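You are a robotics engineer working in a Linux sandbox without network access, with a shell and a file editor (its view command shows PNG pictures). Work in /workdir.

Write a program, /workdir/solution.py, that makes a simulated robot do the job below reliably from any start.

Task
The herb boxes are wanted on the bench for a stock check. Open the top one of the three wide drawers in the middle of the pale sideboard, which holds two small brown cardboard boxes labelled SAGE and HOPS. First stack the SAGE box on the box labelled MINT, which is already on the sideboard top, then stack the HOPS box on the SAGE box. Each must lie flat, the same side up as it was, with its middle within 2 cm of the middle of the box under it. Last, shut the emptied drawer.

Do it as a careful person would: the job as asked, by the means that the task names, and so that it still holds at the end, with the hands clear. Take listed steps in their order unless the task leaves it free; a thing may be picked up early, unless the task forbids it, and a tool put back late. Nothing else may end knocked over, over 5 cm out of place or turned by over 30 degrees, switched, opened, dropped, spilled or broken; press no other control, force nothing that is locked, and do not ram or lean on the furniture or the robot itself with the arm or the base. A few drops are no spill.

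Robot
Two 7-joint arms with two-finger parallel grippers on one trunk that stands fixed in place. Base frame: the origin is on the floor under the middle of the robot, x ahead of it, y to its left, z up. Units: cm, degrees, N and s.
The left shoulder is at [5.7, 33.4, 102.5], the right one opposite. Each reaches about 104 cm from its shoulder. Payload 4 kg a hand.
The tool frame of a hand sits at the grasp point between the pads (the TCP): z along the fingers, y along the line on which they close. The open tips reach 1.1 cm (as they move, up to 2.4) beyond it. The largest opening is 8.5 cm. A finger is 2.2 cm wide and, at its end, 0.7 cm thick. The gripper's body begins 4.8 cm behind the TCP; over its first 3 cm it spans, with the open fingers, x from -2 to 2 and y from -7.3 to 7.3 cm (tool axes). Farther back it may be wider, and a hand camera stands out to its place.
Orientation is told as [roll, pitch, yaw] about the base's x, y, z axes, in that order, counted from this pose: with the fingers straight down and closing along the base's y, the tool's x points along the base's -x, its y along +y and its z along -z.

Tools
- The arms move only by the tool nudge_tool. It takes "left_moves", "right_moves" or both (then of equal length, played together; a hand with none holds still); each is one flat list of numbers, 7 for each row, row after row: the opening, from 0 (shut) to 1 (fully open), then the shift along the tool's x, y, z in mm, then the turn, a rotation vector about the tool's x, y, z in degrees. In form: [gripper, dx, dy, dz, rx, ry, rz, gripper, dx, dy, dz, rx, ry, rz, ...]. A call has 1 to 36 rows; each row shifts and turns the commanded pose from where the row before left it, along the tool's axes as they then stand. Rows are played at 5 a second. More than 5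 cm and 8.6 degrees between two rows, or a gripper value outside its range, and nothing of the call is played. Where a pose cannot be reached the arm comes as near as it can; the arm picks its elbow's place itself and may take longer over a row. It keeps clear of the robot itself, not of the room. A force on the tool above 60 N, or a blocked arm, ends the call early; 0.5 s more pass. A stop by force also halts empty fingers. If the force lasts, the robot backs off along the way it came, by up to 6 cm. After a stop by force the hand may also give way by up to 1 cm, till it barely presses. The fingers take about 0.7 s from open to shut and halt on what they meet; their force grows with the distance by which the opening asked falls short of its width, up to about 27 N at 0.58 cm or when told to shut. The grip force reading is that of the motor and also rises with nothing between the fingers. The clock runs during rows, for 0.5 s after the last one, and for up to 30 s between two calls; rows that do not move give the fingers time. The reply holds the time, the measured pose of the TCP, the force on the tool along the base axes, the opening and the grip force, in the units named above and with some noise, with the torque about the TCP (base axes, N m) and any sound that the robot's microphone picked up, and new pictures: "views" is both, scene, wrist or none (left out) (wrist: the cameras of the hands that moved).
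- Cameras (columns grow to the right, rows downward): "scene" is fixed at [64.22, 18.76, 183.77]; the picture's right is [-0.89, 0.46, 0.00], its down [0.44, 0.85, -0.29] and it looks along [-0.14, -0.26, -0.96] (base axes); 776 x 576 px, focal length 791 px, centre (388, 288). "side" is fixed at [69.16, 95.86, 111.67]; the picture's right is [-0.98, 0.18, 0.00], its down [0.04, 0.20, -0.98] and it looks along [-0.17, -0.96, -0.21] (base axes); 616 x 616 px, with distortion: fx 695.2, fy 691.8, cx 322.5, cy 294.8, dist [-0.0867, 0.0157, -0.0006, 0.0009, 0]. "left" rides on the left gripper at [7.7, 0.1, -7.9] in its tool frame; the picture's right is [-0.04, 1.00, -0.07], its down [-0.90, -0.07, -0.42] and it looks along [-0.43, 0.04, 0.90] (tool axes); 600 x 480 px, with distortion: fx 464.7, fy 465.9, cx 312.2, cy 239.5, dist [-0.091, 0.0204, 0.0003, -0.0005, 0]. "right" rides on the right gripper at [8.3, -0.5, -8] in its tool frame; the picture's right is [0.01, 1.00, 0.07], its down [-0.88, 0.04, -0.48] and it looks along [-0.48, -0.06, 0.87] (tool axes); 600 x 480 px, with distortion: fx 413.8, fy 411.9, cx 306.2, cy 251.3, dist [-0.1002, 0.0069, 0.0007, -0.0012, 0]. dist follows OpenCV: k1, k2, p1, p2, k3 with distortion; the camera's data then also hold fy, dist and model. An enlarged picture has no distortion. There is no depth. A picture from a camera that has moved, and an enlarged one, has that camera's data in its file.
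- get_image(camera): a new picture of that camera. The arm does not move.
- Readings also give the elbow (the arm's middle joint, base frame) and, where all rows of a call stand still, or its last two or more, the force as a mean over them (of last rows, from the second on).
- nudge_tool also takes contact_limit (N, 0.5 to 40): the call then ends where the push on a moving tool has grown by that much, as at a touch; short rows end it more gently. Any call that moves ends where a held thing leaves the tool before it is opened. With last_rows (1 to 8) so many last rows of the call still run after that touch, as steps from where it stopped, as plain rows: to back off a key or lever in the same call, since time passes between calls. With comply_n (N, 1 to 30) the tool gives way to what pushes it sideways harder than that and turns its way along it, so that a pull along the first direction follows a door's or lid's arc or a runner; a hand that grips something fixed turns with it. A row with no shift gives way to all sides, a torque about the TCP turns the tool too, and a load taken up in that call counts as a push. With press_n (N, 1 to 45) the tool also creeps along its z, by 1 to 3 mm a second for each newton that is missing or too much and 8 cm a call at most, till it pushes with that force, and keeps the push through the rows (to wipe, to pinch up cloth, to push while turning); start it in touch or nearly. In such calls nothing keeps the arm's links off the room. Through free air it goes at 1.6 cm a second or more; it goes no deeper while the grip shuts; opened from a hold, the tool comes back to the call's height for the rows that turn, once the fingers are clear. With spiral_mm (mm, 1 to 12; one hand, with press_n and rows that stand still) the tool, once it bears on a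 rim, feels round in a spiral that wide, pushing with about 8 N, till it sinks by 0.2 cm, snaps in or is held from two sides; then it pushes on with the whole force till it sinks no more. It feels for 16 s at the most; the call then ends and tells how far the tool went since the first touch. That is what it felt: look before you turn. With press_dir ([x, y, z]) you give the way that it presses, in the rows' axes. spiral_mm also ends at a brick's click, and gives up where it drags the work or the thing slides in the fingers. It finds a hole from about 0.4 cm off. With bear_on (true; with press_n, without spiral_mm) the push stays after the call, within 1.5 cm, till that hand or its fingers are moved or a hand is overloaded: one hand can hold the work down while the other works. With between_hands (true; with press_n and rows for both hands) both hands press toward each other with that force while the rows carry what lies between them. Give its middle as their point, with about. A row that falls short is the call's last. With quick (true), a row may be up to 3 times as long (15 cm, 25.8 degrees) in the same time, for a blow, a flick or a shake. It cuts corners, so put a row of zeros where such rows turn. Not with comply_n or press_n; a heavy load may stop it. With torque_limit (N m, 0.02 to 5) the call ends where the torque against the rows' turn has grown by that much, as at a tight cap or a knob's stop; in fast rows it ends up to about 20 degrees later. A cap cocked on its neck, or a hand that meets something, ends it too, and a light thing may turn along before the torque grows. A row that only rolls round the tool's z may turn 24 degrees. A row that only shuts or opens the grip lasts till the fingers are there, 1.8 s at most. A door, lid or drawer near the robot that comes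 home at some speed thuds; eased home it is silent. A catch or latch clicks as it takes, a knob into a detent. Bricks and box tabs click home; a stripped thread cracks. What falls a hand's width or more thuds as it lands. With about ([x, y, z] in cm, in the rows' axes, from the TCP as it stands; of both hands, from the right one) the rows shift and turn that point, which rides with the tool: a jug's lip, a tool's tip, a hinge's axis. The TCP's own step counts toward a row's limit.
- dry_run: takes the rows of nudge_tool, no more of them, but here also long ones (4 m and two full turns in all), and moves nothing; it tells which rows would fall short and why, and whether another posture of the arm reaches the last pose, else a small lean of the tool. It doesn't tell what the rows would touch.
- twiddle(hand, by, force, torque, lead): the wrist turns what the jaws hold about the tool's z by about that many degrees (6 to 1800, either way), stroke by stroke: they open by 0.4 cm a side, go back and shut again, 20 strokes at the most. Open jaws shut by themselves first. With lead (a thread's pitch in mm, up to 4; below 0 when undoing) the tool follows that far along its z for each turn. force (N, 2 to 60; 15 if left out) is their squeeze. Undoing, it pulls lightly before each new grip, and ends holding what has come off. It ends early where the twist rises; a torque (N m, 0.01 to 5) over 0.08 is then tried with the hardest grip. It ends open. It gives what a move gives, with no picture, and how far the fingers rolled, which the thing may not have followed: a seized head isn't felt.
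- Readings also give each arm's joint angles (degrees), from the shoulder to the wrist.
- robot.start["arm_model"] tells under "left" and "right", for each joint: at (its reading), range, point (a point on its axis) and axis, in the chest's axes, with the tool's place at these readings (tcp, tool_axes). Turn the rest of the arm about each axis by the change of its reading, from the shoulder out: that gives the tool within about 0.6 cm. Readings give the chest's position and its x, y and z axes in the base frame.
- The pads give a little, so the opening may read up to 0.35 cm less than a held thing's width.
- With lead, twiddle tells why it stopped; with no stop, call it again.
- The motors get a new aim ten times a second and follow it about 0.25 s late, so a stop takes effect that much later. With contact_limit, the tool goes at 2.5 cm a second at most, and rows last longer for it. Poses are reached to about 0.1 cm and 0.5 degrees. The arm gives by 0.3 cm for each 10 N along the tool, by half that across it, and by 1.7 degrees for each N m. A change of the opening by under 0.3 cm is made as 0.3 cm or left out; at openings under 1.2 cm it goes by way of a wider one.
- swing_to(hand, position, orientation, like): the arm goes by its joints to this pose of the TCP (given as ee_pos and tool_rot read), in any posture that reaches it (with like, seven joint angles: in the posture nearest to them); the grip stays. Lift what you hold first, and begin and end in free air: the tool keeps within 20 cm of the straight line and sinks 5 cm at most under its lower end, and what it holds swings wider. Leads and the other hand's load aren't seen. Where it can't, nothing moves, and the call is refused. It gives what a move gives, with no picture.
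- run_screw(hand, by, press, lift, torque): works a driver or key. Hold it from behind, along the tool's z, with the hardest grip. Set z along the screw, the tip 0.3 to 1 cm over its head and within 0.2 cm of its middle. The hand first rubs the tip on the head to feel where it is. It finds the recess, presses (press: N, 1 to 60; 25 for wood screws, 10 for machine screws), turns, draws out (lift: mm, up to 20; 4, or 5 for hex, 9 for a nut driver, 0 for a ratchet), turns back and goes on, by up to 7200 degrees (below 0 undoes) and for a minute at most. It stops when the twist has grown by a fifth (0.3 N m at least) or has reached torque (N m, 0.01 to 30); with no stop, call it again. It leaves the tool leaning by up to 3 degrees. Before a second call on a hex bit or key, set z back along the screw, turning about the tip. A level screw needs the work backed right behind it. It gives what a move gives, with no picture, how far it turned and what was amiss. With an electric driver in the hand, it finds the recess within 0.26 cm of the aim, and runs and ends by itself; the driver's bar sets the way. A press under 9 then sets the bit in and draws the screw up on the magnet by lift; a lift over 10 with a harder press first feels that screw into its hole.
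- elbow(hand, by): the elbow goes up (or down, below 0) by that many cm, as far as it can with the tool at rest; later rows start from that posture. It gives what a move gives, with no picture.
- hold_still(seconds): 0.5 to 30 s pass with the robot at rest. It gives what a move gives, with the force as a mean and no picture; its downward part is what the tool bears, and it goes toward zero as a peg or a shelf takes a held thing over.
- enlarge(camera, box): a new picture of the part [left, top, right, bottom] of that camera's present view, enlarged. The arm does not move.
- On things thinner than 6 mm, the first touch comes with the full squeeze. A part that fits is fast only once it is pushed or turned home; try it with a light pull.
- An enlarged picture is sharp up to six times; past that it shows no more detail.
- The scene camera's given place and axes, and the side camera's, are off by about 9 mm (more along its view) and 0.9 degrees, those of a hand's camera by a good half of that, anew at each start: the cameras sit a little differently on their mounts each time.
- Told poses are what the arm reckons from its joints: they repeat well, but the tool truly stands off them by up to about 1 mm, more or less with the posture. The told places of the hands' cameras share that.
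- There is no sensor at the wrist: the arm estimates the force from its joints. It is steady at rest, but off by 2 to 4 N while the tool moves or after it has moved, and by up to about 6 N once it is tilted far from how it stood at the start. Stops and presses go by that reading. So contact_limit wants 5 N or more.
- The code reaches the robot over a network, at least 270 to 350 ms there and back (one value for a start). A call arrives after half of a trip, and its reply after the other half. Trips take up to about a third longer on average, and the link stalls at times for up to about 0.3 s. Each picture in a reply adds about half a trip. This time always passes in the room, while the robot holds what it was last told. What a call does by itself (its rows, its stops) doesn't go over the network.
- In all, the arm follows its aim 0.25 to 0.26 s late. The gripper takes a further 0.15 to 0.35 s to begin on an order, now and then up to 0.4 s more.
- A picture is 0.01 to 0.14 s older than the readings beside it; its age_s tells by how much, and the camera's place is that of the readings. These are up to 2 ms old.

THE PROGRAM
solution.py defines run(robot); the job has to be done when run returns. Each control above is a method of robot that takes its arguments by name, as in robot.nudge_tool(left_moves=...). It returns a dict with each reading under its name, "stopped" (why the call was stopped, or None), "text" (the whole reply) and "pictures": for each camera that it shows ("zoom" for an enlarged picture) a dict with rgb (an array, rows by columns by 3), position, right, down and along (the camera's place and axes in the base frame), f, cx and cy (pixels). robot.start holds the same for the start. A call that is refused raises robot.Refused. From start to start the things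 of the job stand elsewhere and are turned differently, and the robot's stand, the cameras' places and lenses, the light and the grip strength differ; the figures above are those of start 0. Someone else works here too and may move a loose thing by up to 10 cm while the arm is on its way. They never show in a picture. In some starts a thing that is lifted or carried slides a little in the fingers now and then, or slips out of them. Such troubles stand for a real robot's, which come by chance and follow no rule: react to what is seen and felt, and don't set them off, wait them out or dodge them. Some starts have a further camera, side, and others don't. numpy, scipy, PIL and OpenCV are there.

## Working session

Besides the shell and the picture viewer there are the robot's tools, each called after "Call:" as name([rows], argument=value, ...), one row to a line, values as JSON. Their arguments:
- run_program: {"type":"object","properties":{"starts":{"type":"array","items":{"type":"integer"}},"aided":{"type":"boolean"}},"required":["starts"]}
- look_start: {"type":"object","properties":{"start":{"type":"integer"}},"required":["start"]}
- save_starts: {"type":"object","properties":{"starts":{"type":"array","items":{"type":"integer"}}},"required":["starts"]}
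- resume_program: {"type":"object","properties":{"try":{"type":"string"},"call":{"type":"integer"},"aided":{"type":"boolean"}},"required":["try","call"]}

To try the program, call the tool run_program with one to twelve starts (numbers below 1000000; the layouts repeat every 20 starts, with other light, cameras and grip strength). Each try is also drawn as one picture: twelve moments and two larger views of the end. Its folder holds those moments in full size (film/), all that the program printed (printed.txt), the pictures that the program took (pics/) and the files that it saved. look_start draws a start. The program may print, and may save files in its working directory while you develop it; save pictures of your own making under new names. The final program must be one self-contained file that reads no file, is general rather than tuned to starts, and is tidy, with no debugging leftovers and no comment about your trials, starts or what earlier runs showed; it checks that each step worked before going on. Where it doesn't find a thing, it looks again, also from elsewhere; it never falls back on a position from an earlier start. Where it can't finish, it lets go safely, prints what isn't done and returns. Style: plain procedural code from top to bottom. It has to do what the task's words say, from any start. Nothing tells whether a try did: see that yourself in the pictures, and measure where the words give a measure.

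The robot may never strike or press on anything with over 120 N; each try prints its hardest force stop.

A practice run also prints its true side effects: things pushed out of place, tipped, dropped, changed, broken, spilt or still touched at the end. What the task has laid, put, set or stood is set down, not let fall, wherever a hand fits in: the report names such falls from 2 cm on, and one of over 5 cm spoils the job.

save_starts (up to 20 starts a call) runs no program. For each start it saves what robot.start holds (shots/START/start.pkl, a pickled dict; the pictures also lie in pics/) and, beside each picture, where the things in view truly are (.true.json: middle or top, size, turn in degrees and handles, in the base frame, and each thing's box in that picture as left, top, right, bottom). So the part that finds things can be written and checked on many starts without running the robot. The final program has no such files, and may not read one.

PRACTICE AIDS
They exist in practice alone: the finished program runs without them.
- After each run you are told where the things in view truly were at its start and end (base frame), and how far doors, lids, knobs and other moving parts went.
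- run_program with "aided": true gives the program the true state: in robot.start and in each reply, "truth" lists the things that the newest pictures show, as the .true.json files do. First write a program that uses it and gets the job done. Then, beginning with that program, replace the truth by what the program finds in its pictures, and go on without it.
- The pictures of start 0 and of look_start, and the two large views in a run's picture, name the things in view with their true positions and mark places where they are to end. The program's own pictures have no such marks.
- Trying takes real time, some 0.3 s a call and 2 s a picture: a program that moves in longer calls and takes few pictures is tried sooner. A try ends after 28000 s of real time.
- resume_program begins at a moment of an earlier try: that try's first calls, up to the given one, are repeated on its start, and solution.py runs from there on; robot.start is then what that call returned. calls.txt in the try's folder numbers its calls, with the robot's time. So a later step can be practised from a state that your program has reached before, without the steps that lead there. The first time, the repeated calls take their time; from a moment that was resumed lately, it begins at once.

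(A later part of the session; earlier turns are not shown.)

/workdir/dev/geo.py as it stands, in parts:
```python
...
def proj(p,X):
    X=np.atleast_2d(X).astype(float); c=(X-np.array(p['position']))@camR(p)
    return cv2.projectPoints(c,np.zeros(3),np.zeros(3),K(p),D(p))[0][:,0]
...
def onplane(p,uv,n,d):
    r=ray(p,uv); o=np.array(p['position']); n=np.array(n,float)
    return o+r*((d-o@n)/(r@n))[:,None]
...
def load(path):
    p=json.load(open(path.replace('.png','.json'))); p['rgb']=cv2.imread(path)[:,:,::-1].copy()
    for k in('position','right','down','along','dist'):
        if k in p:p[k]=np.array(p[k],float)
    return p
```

Call:
run_program(starts=[0], aided=true)

```text
start 0: the program ran to its end; ended at 55 s after 30 calls; force stops 0; side effects: none; picture: runs/003_start0/film.png
truly, at the start (base frame, cm): top sideboard drawer middle [85.3, -6.0, 67.3], slid to 0.0 (shut 0.0, open 34.8); dried herb box middle [80.0, -2.1, 87.6], turned -135.0 degrees
truly, at the end (base frame, cm): top sideboard drawer middle [52.4, -5.6, 67.3], slid to 32.87 (shut 0.0, open 34.8); dried herb box middle [53.2, 3.9, 63.2], turned 77.0 degrees; dried herb box middle [80.0, -2.1, 87.6], turned -135.0 degrees; dried herb box middle [64.8, -4.4, 63.2], turned -178.0 degrees; left hot plate heat dial middle [75.4, -28.4, 90.0], turned to 210.0 degrees (shut 210.0, open 0.0)
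truly, parts that move: top sideboard drawer slides from 0 (shut) to 348 (open) mm: 0 at the start, 0 to 328.7 on the way, 328.7 at the end; left hot plate heat dial turns from 210 (shut) to 0 (open) degrees: 210 at the start, 210 to 210 on the way, 210 at the end; middle sideboard drawer slides from 0 (shut) to 348 (open) mm: 0 at the start, 0 to 0 on the way, 0 at the end
]}
move [45.68 -5.58 70.98] left t 39.7 p [45.61, -5.54, 71.08] rot [0.1, -40.0, -0.7] F [11.7, -2.2, 0.3] w 3.4 26.9 q [43.9, 62.1, -27.8, 107.7, 105.8, 57.2, 29.3] STOP None {"left joints allow a turn about the tool's z of": [150.0, -240.0]}
move [40.18 -5.52 70.98] left t 41.8 p [40.29, -5.45, 71.05] rot [0.2, -40.0, -0.7] F [12.8, -3.3, 0.9] w 3.4 26.5 q [48.7, 62.3, -30.0, 111.9, 104.2, 61.8, 23.0] STOP None {"left joints allow a turn about the tool's z of": [150.0, -220.0]}
move [34.68 -5.47 70.98] left t 43.9 p [34.69, -5.39, 71.07] rot [0.3, -40.0, -0.7] F [12.1, -1.7, 0.0] w 3.4 26.9 q [54.7, 62.7, -31.8, 115.0, 100.9, 65.5, 16.9] STOP None {"left joints allow a turn about the tool's z of": [160.0, -210.0]}
move [34.69 -5.39 71.07] left t 48.0 p [33.79, -5.47, 71.06] rot [0.1, -39.2, -0.8] F [-2.3, 1.2, -0.6] w 5.96 0.0 q [55.2, 62.4, -32.4, 115.4, 100.2, 65.2, 16.7] STOP None {"left joints allow a turn about the tool's z of": [160.0, -210.0]}
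move [30.83 -5.35 75.67] left t 49.4 p [30.82, -5.33, 75.66] rot [-0.1, -39.6, -0.5] F [-1.6, 2.0, -0.8] w 5.96 0.0 q [57.6, 56.3, -35.7, 117.8, 93.0, 67.2, 18.2] STOP None {"left joints allow a turn about the tool's z of": [150.0, -190.0]}
move [32.69 -5.39 99.07] left t 51.5 p [32.57, -5.45, 99.14] rot [-0.1, -10.3, -0.7] F [-1.0, 0.8, -2.1] w 8.52 0.0 q [19.6, 38.3, -71.3, 90.9, 47.3, 78.6, 83.3] STOP None {"left joints allow a turn about the tool's z of": [110.0, -290.0]}
move [49.69 -5.39 93.07] left t 54.3 p [49.73, -5.34, 93.05] rot [0.2, 10.1, -0.4] F [-1.5, -1.2, -0.1] w 8.52 0.1 q [17.4, 62.3, -66.7, 51.7, 45.5, 95.5, 116.3] STOP None {"left joints allow a turn about the tool's z of": [60.0, -320.0]}
[{'name': 'top sideboard drawer', 'centre': [52.4, -5.6, 67.3], 'handles': [[35.1, -5.4, 70.6]], 'moves': 'slides', 'axis': [-1.0, 0.01, 0.0], 'now': 32.87, 'shut_open': [0.0, 34.8]}, {'name': 'dried herb box', 'centre': [53.2, 3.9, 63.2], 'size': [7.5, 5.5, 4.0], 'yaw': 77.0, 'tilt': 0, 'foot_top_z': [61.2, 65.2]}, {'name': 'dried herb box', 'centre': [80.0, -2.1, 87.6], 'size': [7.5, 5.5, 4.0], 'yaw': -135.0, 'tilt': 0, 'foot_top_z': [85.6, 89.6]}, {'name': 'dried herb box', 'centre': [64.8, -4.4, 63.2], 'size': [7.5, 5.5, 4.0], 'yaw': -178.0, 'tilt': 0, 'foot_top_z': [61.2, 65.2]}, {'name': 'left hot plate heat dial', 'centre': [75.4, -28.4, 90.0], 'handles': [[75.5, -28.4, 89.9]], 'moves': 'turns', 'axis': [-0.98, 0.01, 0.18], 'pivot': [76.5, -28.4, 89.8], 'now': 210.0, 'shut_open': [210.0, 0.0]}]
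```

```bash
cd /workdir/runs/003_start0; ls . pics film; cut -c1-260 printed.txt | grep -v '^{"name' | head -60; cut -c1-150 calls.txt | head
```

```text
.:
calls.txt
film
film.png
pics
printed.txt
solution.py

film:
00_0s.png
01_8s.png
02_14s.png
03_21s.png
04_27s.png
05_33s.png
06_33s.png
07_40s.png
08_45s.png
09_52s.png
10_54s.png
11_55s.png

pics:
000_left.json
000_left.png
000_right.json
000_right.png
000_scene.json
000_scene.png
000_side.json
000_side.png
002_right.json
002_right.png
005_right.json
005_right.png
008_right.json
008_right.png
010_right.json
010_right.png
012_left.json
012_left.png
014_left.json
014_left.png
015_right.json
015_right.png
016_left.json
016_left.png
016_scene.json
016_scene.png
017_right.json
017_right.png
018_left.json
018_left.png
019_right.json
019_right.png
029_right.json
029_right.png
030_side.json
030_side.png
031_scene.json
031_scene.png
034_left.json
034_left.png
036_left.json
036_left.png
036_scene.json
036_scene.png
[{'name': 'top sideboard drawer', 'centre': [85.3, -6.0, 67.3], 'handles': [[68.0, -5.8, 70.6]], 'moves': 'slides', 'axis': [-1.0, 0.01, 0.0], 'now': 0.0, 'shut_open': [0.0, 34.8]}, {'name': 'dried herb box', 'centre': [80.0, -2.1, 87.6], 'size': [7.5, 5.5, 4.
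move [ 45  15 100] left t 1.7 p [45.04, 14.97, 100.0] rot [0.0, 0.0, 0.0] F [-0.3, 0.0, -0.4] w 8.52 0.0 q [-16.8, 34.5, -68.4, 90.7, 32.7, 77.4, 124.5] STOP None {"left joints allow a turn about the tool's z of": [80.0, -340.0]}
move [ 45 -22 112] right t 8.4 p [44.56, -21.46, 112.16] rot [5.3, -62.5, 81.2] F [2.7, -0.1, -0.1] w 8.52 0.0 q [157.4, -100.3, -0.6, 102.0, 69.3, 117.3, 175.3] STOP None {'right hand out of reach, approached as far as the arm can': 'row 14 (row 14: joint 6, 
clock: 8.4
left_ee_pos: [44.98, 14.96, 100.01]
left_tool_rot: [-0.1, -0.1, 0.0]
left_force: [-0.1, 0.0, -1.0]
left_moment: [0.13, 0.01, -0.07]
left_grip_width: 8.52
left_grasp_force: 0.0
left_joint angles: [-16.9, 34.4, -68.5, 90.8, 32.6, 77.2, 124.5]
left_elbow: [28.0, 40.69, 137.49]
right_ee_pos: [44.56, -21.46, 112.16]
right_tool_rot: [5.3, -62.5, 81.2]
right_force: [2.7, -0.1, -0.1]
right_moment: [-0.31, 0.12, 0.7]
right_grip_width: 8.52
right_grasp_force: 0.0
right_joint angles: [157.4, -100.3, -0.6, 102.0, 69.3, 117.3, 175.3]
right_elbow: [44.4, -48.4, 94.9]
right hand out of reach, approached as far as the arm can: row 14 (row 14: joint 6, 7 at its end (1 is at the shoulder); short by 0.7 cm and 5.0 degrees)
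right joints allow a turn about the tool's z of: [360.0, 0.0]
chest position: [0.01, -0.02, 102.48]
chest axes: [[1.0, 0.0001, 0.0], [-0.0001, 1.0, 0.0], [0.0, 0.0, 1.0]]
move [ 45  15 100] left t 11.8 p [45.02, 14.96, 100.04] rot [0.1, 0.0, 90.1] F [-1.2, -0.3, 0.2] w 8.52 0.0 q [-5.0, 24.8, -43.5, 90.9, 17.8, 71.4, 48.4] STOP None {"left joints allow a turn about the tool's z of": [170.0, -250.0]}
move [ 45  15 100] left t 14.2 p [45.02, 14.99, 100.04] rot [0.0, 0.0, 89.9] F [-1.2, -0.4, 0.1] w 5.52 0.0 q [-5.1, 24.8, -43.6, 91.0, 17.8, 71.4, 48.6] STOP None {"left joints allow a turn about the tool's z of": [170.0, -250.0]}
move [ 45  15 100] left t 16.5 p [44.94, 15.05, 99.96] rot [0.0, 0.0, 89.9] F [-1.6, -0.1, 0.5] w 0.0 20.5 q [-5.2, 24.7, -43.6, 91.3, 17.8, 71.2, 48.6] STOP None {"left joints allow a turn about the tool's z of": [170.0, -250.0]}
move [ 60.  -33.8  76.6] right t 18.1 p [44.48, -21.59, 111.95] rot [5.2, -62.5, 81.3] F [2.3, 0.4, 0.6] w 8.52 0.0 q [157.2, -100.6, -0.6, 102.3, 69.1, 117.3, 175.3] STOP None {'right hand out of reach, approached as far as the arm can': 'row 1 (row 1: joint 
move [58.36 -5.7  82.09] left t 21.5 p [58.3, -5.77, 81.99] rot [0.4, -39.9, -0.7] F [-1.4, 0.5, 0.1] w 8.48 0.2 q [32.6, 52.4, -29.0, 93.4, 90.0, 49.1, 62.6] STOP None {"left joints allow a turn about the tool's z of": [110.0, -230.0]}
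move [64.14 -5.76 75.2 ] left t 23.1 p [64.28, -5.75, 75.28] rot [-0.5, -40.1, -0.1] F [-1.5, 0.7, 0.0] w 6.0 0.1 q [30.4, 62.3, -26.2, 84.8, 96.4, 44.7, 62.4] STOP None {"left joints allow a turn about the tool's z of": [110.0, -240.0]}
move [67.68 -5.8  70.98] left t 26.7 p [67.67, -5.77, 70.9] rot [0.2, -40.2, -1.1] F [-1.6, 1.2, 0.2] w 6.0 0.2 q [30.0, 68.6, -24.1, 77.9, 98.0, 41.9, 64.6] STOP None {"left joints allow a turn about the tool's z of": [110.0, -290.0]}
move [67.68 -5.8  70.98] left t 29.6 p [67.63, -5.82, 71.05] rot [-0.1, -39.6, -0.4] F [-1.1, 0.6, 0.3] w 3.4 26.8 q [29.7, 68.5, -24.6, 77.4, 96.5, 41.9, 65.9] STOP None {"left joints allow a turn about the tool's z of": [110.0, -290.0]}
move [ 50.  -33.8 106.6] right t 31.3 p [44.75, -22.4, 111.59] rot [5.6, -58.8, 79.9] F [2.5, -0.3, 1.3] w 8.52 0.1 q [154.7, -98.7, 3.0, 100.9, 68.2, 117.5, 175.5] STOP None {'right hand out of reach, approached as far as the arm can': 'row 1 (row 1: joint 6,
move [62.18 -5.74 70.98] left t 33.4 p [63.0, -5.78, 71.03] rot [-0.5, -40.5, -0.1] F [12.7, -4.2, -1.1] w 3.4 26.2 q [32.2, 66.3, -24.4, 86.2, 102.7, 44.8, 54.0] STOP None {"left joints allow a turn about the tool's z of": [120.0, -290.0]}
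move [56.68 -5.69 70.98] left t 35.6 p [56.69, -5.68, 71.04] rot [-0.1, -40.5, -0.2] F [11.6, -5.0, -0.1] w 3.4 27.0 q [36.2, 64.0, -24.7, 95.2, 105.4, 49.1, 43.5] STOP None {"left joints allow a turn about the tool's z of": [130.0, -280.0]}
move [51.18 -5.63 70.98] left t 37.7 p [51.27, -5.61, 71.06] rot [0.0, -40.2, -0.5] F [12.8, -3.9, -1.2] w 3.4 26.8 q [39.4, 62.9, -26.5, 101.9, 106.5, 53.3, 36.4] STOP None {"left joints allow a turn about the tool's z of": [140.0, -250.0]}
move [45.68 -5.58 70.98] left t 39.7 p [45.61, -5.54, 71.08] rot [0.1, -40.0, -0.7] F [11.7, -2.2, 0.3] w 3.4 26.9 q [43.9, 62.1, -27.8, 107.7, 105.8, 57.2, 29.3] STOP None {"left joints allow a turn about the tool's z of": [150.0, -240.0]}
move [40.18 -5.52 70.98] left t 41.8 p [40.29, -5.45, 71.05] rot [0.2, -40.0, -0.7] F [12.8, -3.3, 0.9] w 3.4 26.5 q [48.7, 62.3, -30.0, 111.9, 104.2, 61.8, 23.0] STOP None {"left joints allow a turn about the tool's z of": [150.0, -220.0]}
move [34.68 -5.47 70.98] left t 43.9 p [34.69, -5.39, 71.07] rot [0.3, -40.0, -0.7] F [12.1, -1.7, 0.0] w 3.4 26.9 q [54.7, 62.7, -31.8, 115.0, 100.9, 65.5, 16.9] STOP None {"left joints allow a turn about the tool's z of": [160.0, -210.0]}
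move [34.69 -5.39 71.07] left t 48.0 p [33.79, -5.47, 71.06] rot [0.1, -39.2, -0.8] F [-2.3, 1.2, -0.6] w 5.96 0.0 q [55.2, 62.4, -32.4, 115.4, 100.2, 65.2, 16.7] STOP None {"left joints allow a turn about the tool's z of": [160.0, -210.0]}
move [30.83 -5.35 75.67] left t 49.4 p [30.82, -5.33, 75.66] rot [-0.1, -39.6, -0.5] F [-1.6, 2.0, -0.8] w 5.96 0.0 q [57.6, 56.3, -35.7, 117.8, 93.0, 67.2, 18.2] STOP None {"left joints allow a turn about the tool's z of": [150.0, -190.0]}
move [32.69 -5.39 99.07] left t 51.5 p [32.57, -5.45, 99.14] rot [-0.1, -10.3, -0.7] F [-1.0, 0.8, -2.1] w 8.52 0.0 q [19.6, 38.3, -71.3, 90.9, 47.3, 78.6, 83.3] STOP None {"left joints allow a turn about the tool's z of": [110.0, -290.0]}
move [49.69 -5.39 93.07] left t 54.3 p [49.73, -5.34, 93.05] rot [0.2, 10.1, -0.4] F [-1.5, -1.2, -0.1] w 8.52 0.1 q [17.4, 62.3, -66.7, 51.7, 45.5, 95.5, 116.3] STOP None {"left joints allow a turn about the tool's z of": [60.0, -320.0]}
[{'name': 'top sideboard drawer', 'centre': [52.4, -5.6, 67.3], 'handles': [[35.1, -5.4, 70.6]], 'moves': 'slides', 'axis': [-1.0, 0.01, 0.0], 'now': 32.87, 'shut_open': [0.0, 34.8]}, {'name': 'dried herb box', 'centre': [53.2, 3.9, 63.2], 'size': [7.5, 5.5, 4
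1 1.7 s nudge_tool
2 8.4 s nudge_tool
3 11.8 s nudge_tool
4 12.2 s get_image
5 14.2 s nudge_tool
6 14.5 s get_image
7 16.5 s nudge_tool
8 16.9 s get_image
9 18.1 s nudge_tool
10 21.5 s nudge_tool
```

View /workdir/runs/003_start0/film.png

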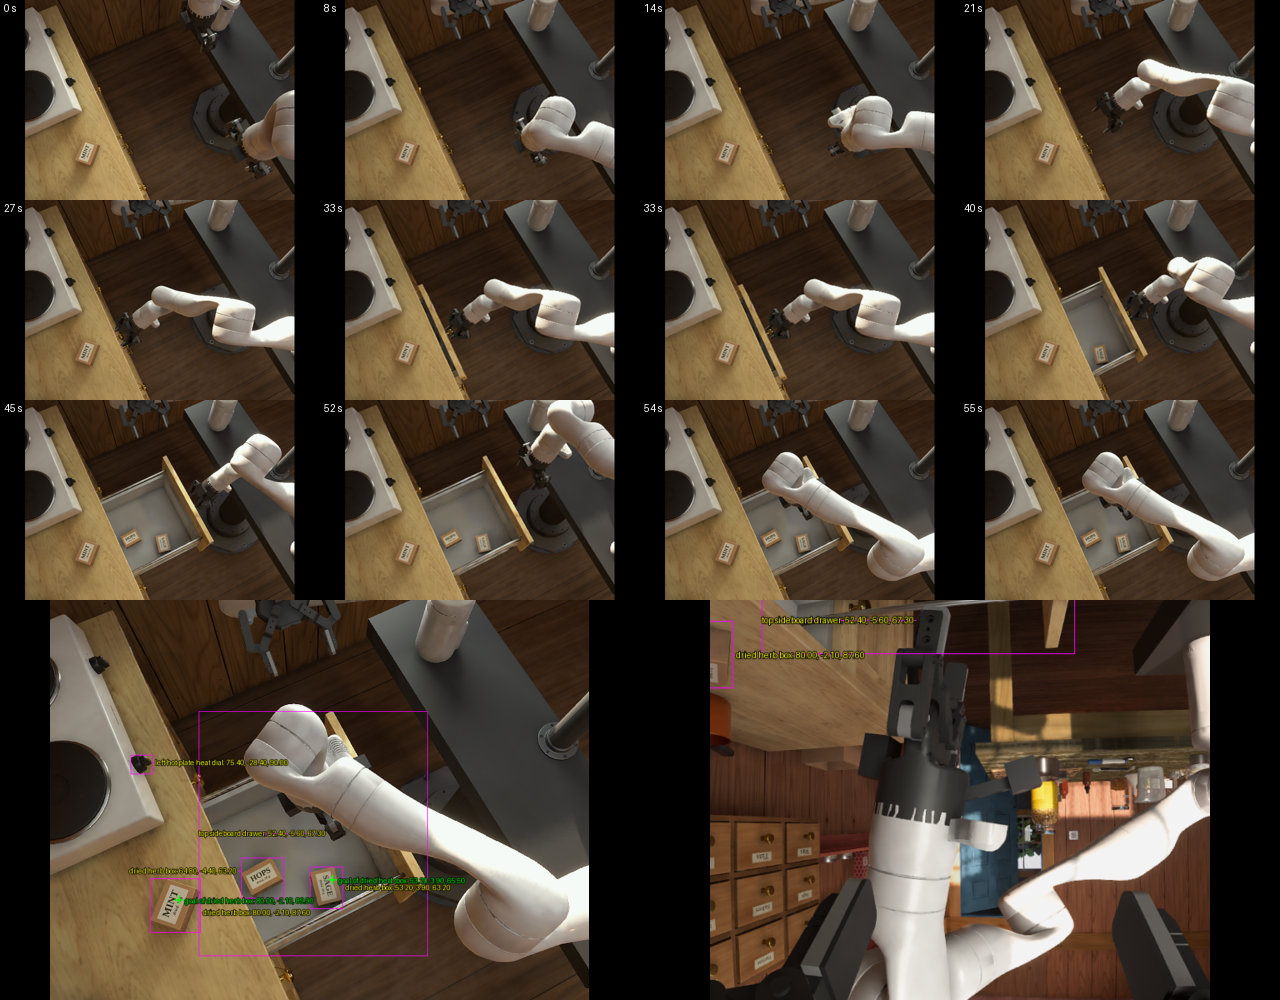

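```bash
cd /workdir; cat > dev/mont.py <<'E'
import sys
from PIL import Image, ImageDraw
def mont(files,out,cols=3,w=600,h=480):
    rows=(len(files)+cols-1)//cols
    M=Image.new('RGB',(w*cols,h*rows))
    for k,f in enumerate(files):
        im=Image.open(f).convert('RGB') if isinstance(f,str) else Image.fromarray(f)
        im.thumbnail((w,h))
        if isinstance(f,str): ImageDraw.Draw(im).text((3,3),'/'.join(f.split('/')[-3:]),fill=(0,255,0))
        M.paste(im,((k%cols)*w,(k//cols)*h))
    M.save(out)
if __name__=='__main__':
    c,w=int(sys.argv[2]),int(sys.argv[3])
    mont(sys.argv[4:],sys.argv[1],c,w,w*4//5)
E
cd runs/003_start0/pics; python3 /workdir/dev/mont.py /workdir/pics/a.png 3 600 002_right.png 005_right.png 008_right.png 012_left.png 014_left.png 018_left.png 034_left.png 036_left.png 030_side.png
```

```text
(no output)
```

View /workdir/pics/a.png

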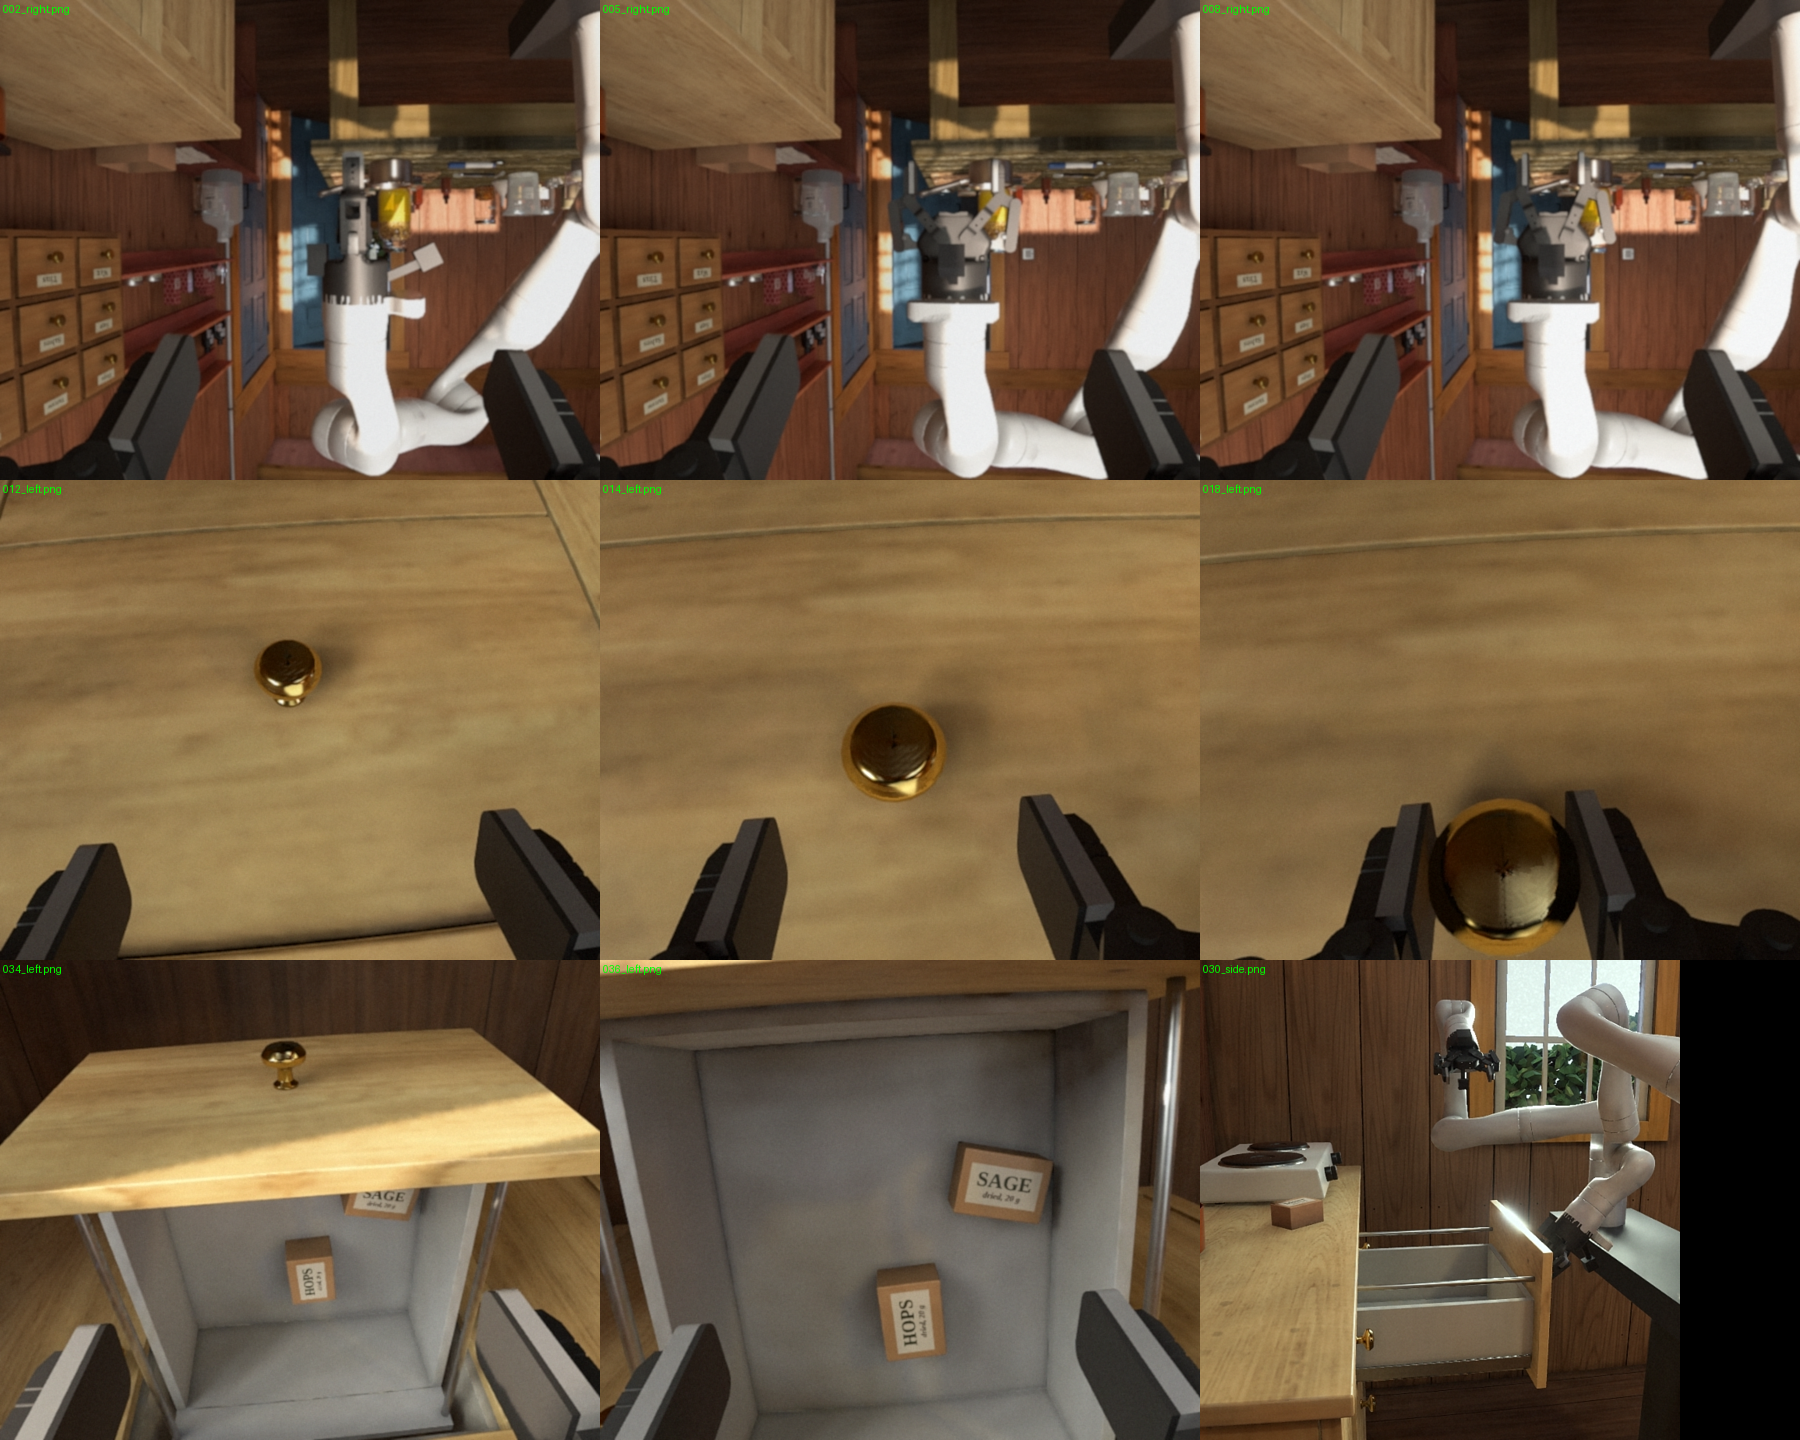

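```bash
cd /workdir; cat >> dev/geo.py <<'E'
def rect(p,o,u,v,ur,vr,s,grid=1):
    us=np.arange(ur[0],ur[1],1/s);vs=np.arange(vr[0],vr[1],1/s)
    U,V=np.meshgrid(us,vs);X=np.array(o)+U[...,None]*np.array(u)+V[...,None]*np.array(v)
    uv=proj(p,X.reshape(-1,3)).reshape(*U.shape,2).astype(np.float32)
    im=cv2.remap(p['rgb'],uv[...,0],uv[...,1],cv2.INTER_CUBIC)
    im=(255*(im/255.)**0.7).astype(np.uint8)
    if grid:
        ov=im.copy()
        for a in np.arange(np.ceil(ur[0]/grid)*grid,ur[1],grid):
            x=int((a-ur[0])*s);cv2.line(ov,(x,0),(x,im.shape[0]),(0,255,255),1)
        for a in np.arange(np.ceil(vr[0]/grid)*grid,vr[1],grid):
            y=int((a-vr[0])*s);cv2.line(ov,(0,y),(im.shape[1],y),(0,255,255),1)
        im=cv2.addWeighted(im,.75,ov,.25,0)
        for a in np.arange(np.ceil(ur[0]/grid)*grid,ur[1],grid):
            cv2.putText(im,f'{a:g}',(int((a-ur[0])*s),10),0,.35,(0,255,0))
        for a in np.arange(np.ceil(vr[0]/grid)*grid,vr[1],grid):
            cv2.putText(im,f'{a:g}',(0,int((a-vr[0])*s)),0,.35,(0,255,0))
    return im
E
python3 -c "
import sys; sys.path.insert(0,'dev')
from geo import *
from PIL import Image
np.set_printoptions(precision=1,suppress=True)
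d='runs/003_start0/pics/'
ims=[rect(load(d+f+'_right.png'),[45,15,100],[-1,0,0],[0,0,-1],(-10,12),(-36,4),22,2) for f in['002','005','008','010']]
Image.fromarray(np.hstack(ims)).save('pics/a.png')
h=np.array([35.1,-5.4,70.6])
A=load(d+'034_left.png');B=load(d+'036_left.png');Sd=load(d+'030_side.png');Sc=load(d+'031_scene.png')
print('floor corners',onplane(B,[[94,91],[455,71],[157,452],[447,432]],[0,0,1],61.2)-h)
print('floor corners',onplane(A,[[198,368],[408,352]],[0,0,1],61.2)-h)
print('front panel bottom corners',onplane(A,[[90,93],[472,69]],[1,0,0],35.1+2.4)-h)
ims=[rect(p,h+[0,0,z],[0,1,0],[1,0,0],(-24,24),(-4,46),13,2) for p,z in[(A,1.5),(B,1.5),(Sc,1.5)]]
ims2=[rect(Sd,h+[0,y,0],[-1,0,0],[0,0,-1],(-40,8),(-20,16),13,2) for y in[19.5,16,-19.5]]
Image.fromarray(np.vstack([np.hstack(ims),np.hstack(ims2)])).save('pics/b.png')
"

```

```text
floor corners [[  5.3 -15.4  -9.4]
 [  5.6  15.4  -9.4]
 [ 41.3 -15.6  -9.4]
 [ 42.2  15.2  -9.4]]
floor corners [[ 41.4 -15.4  -9.4]
 [ 41.8  15.2  -9.4]]
front panel bottom corners [[  2.4 -19.9 -13.4]
 [  2.4  19.8 -12.5]]
```

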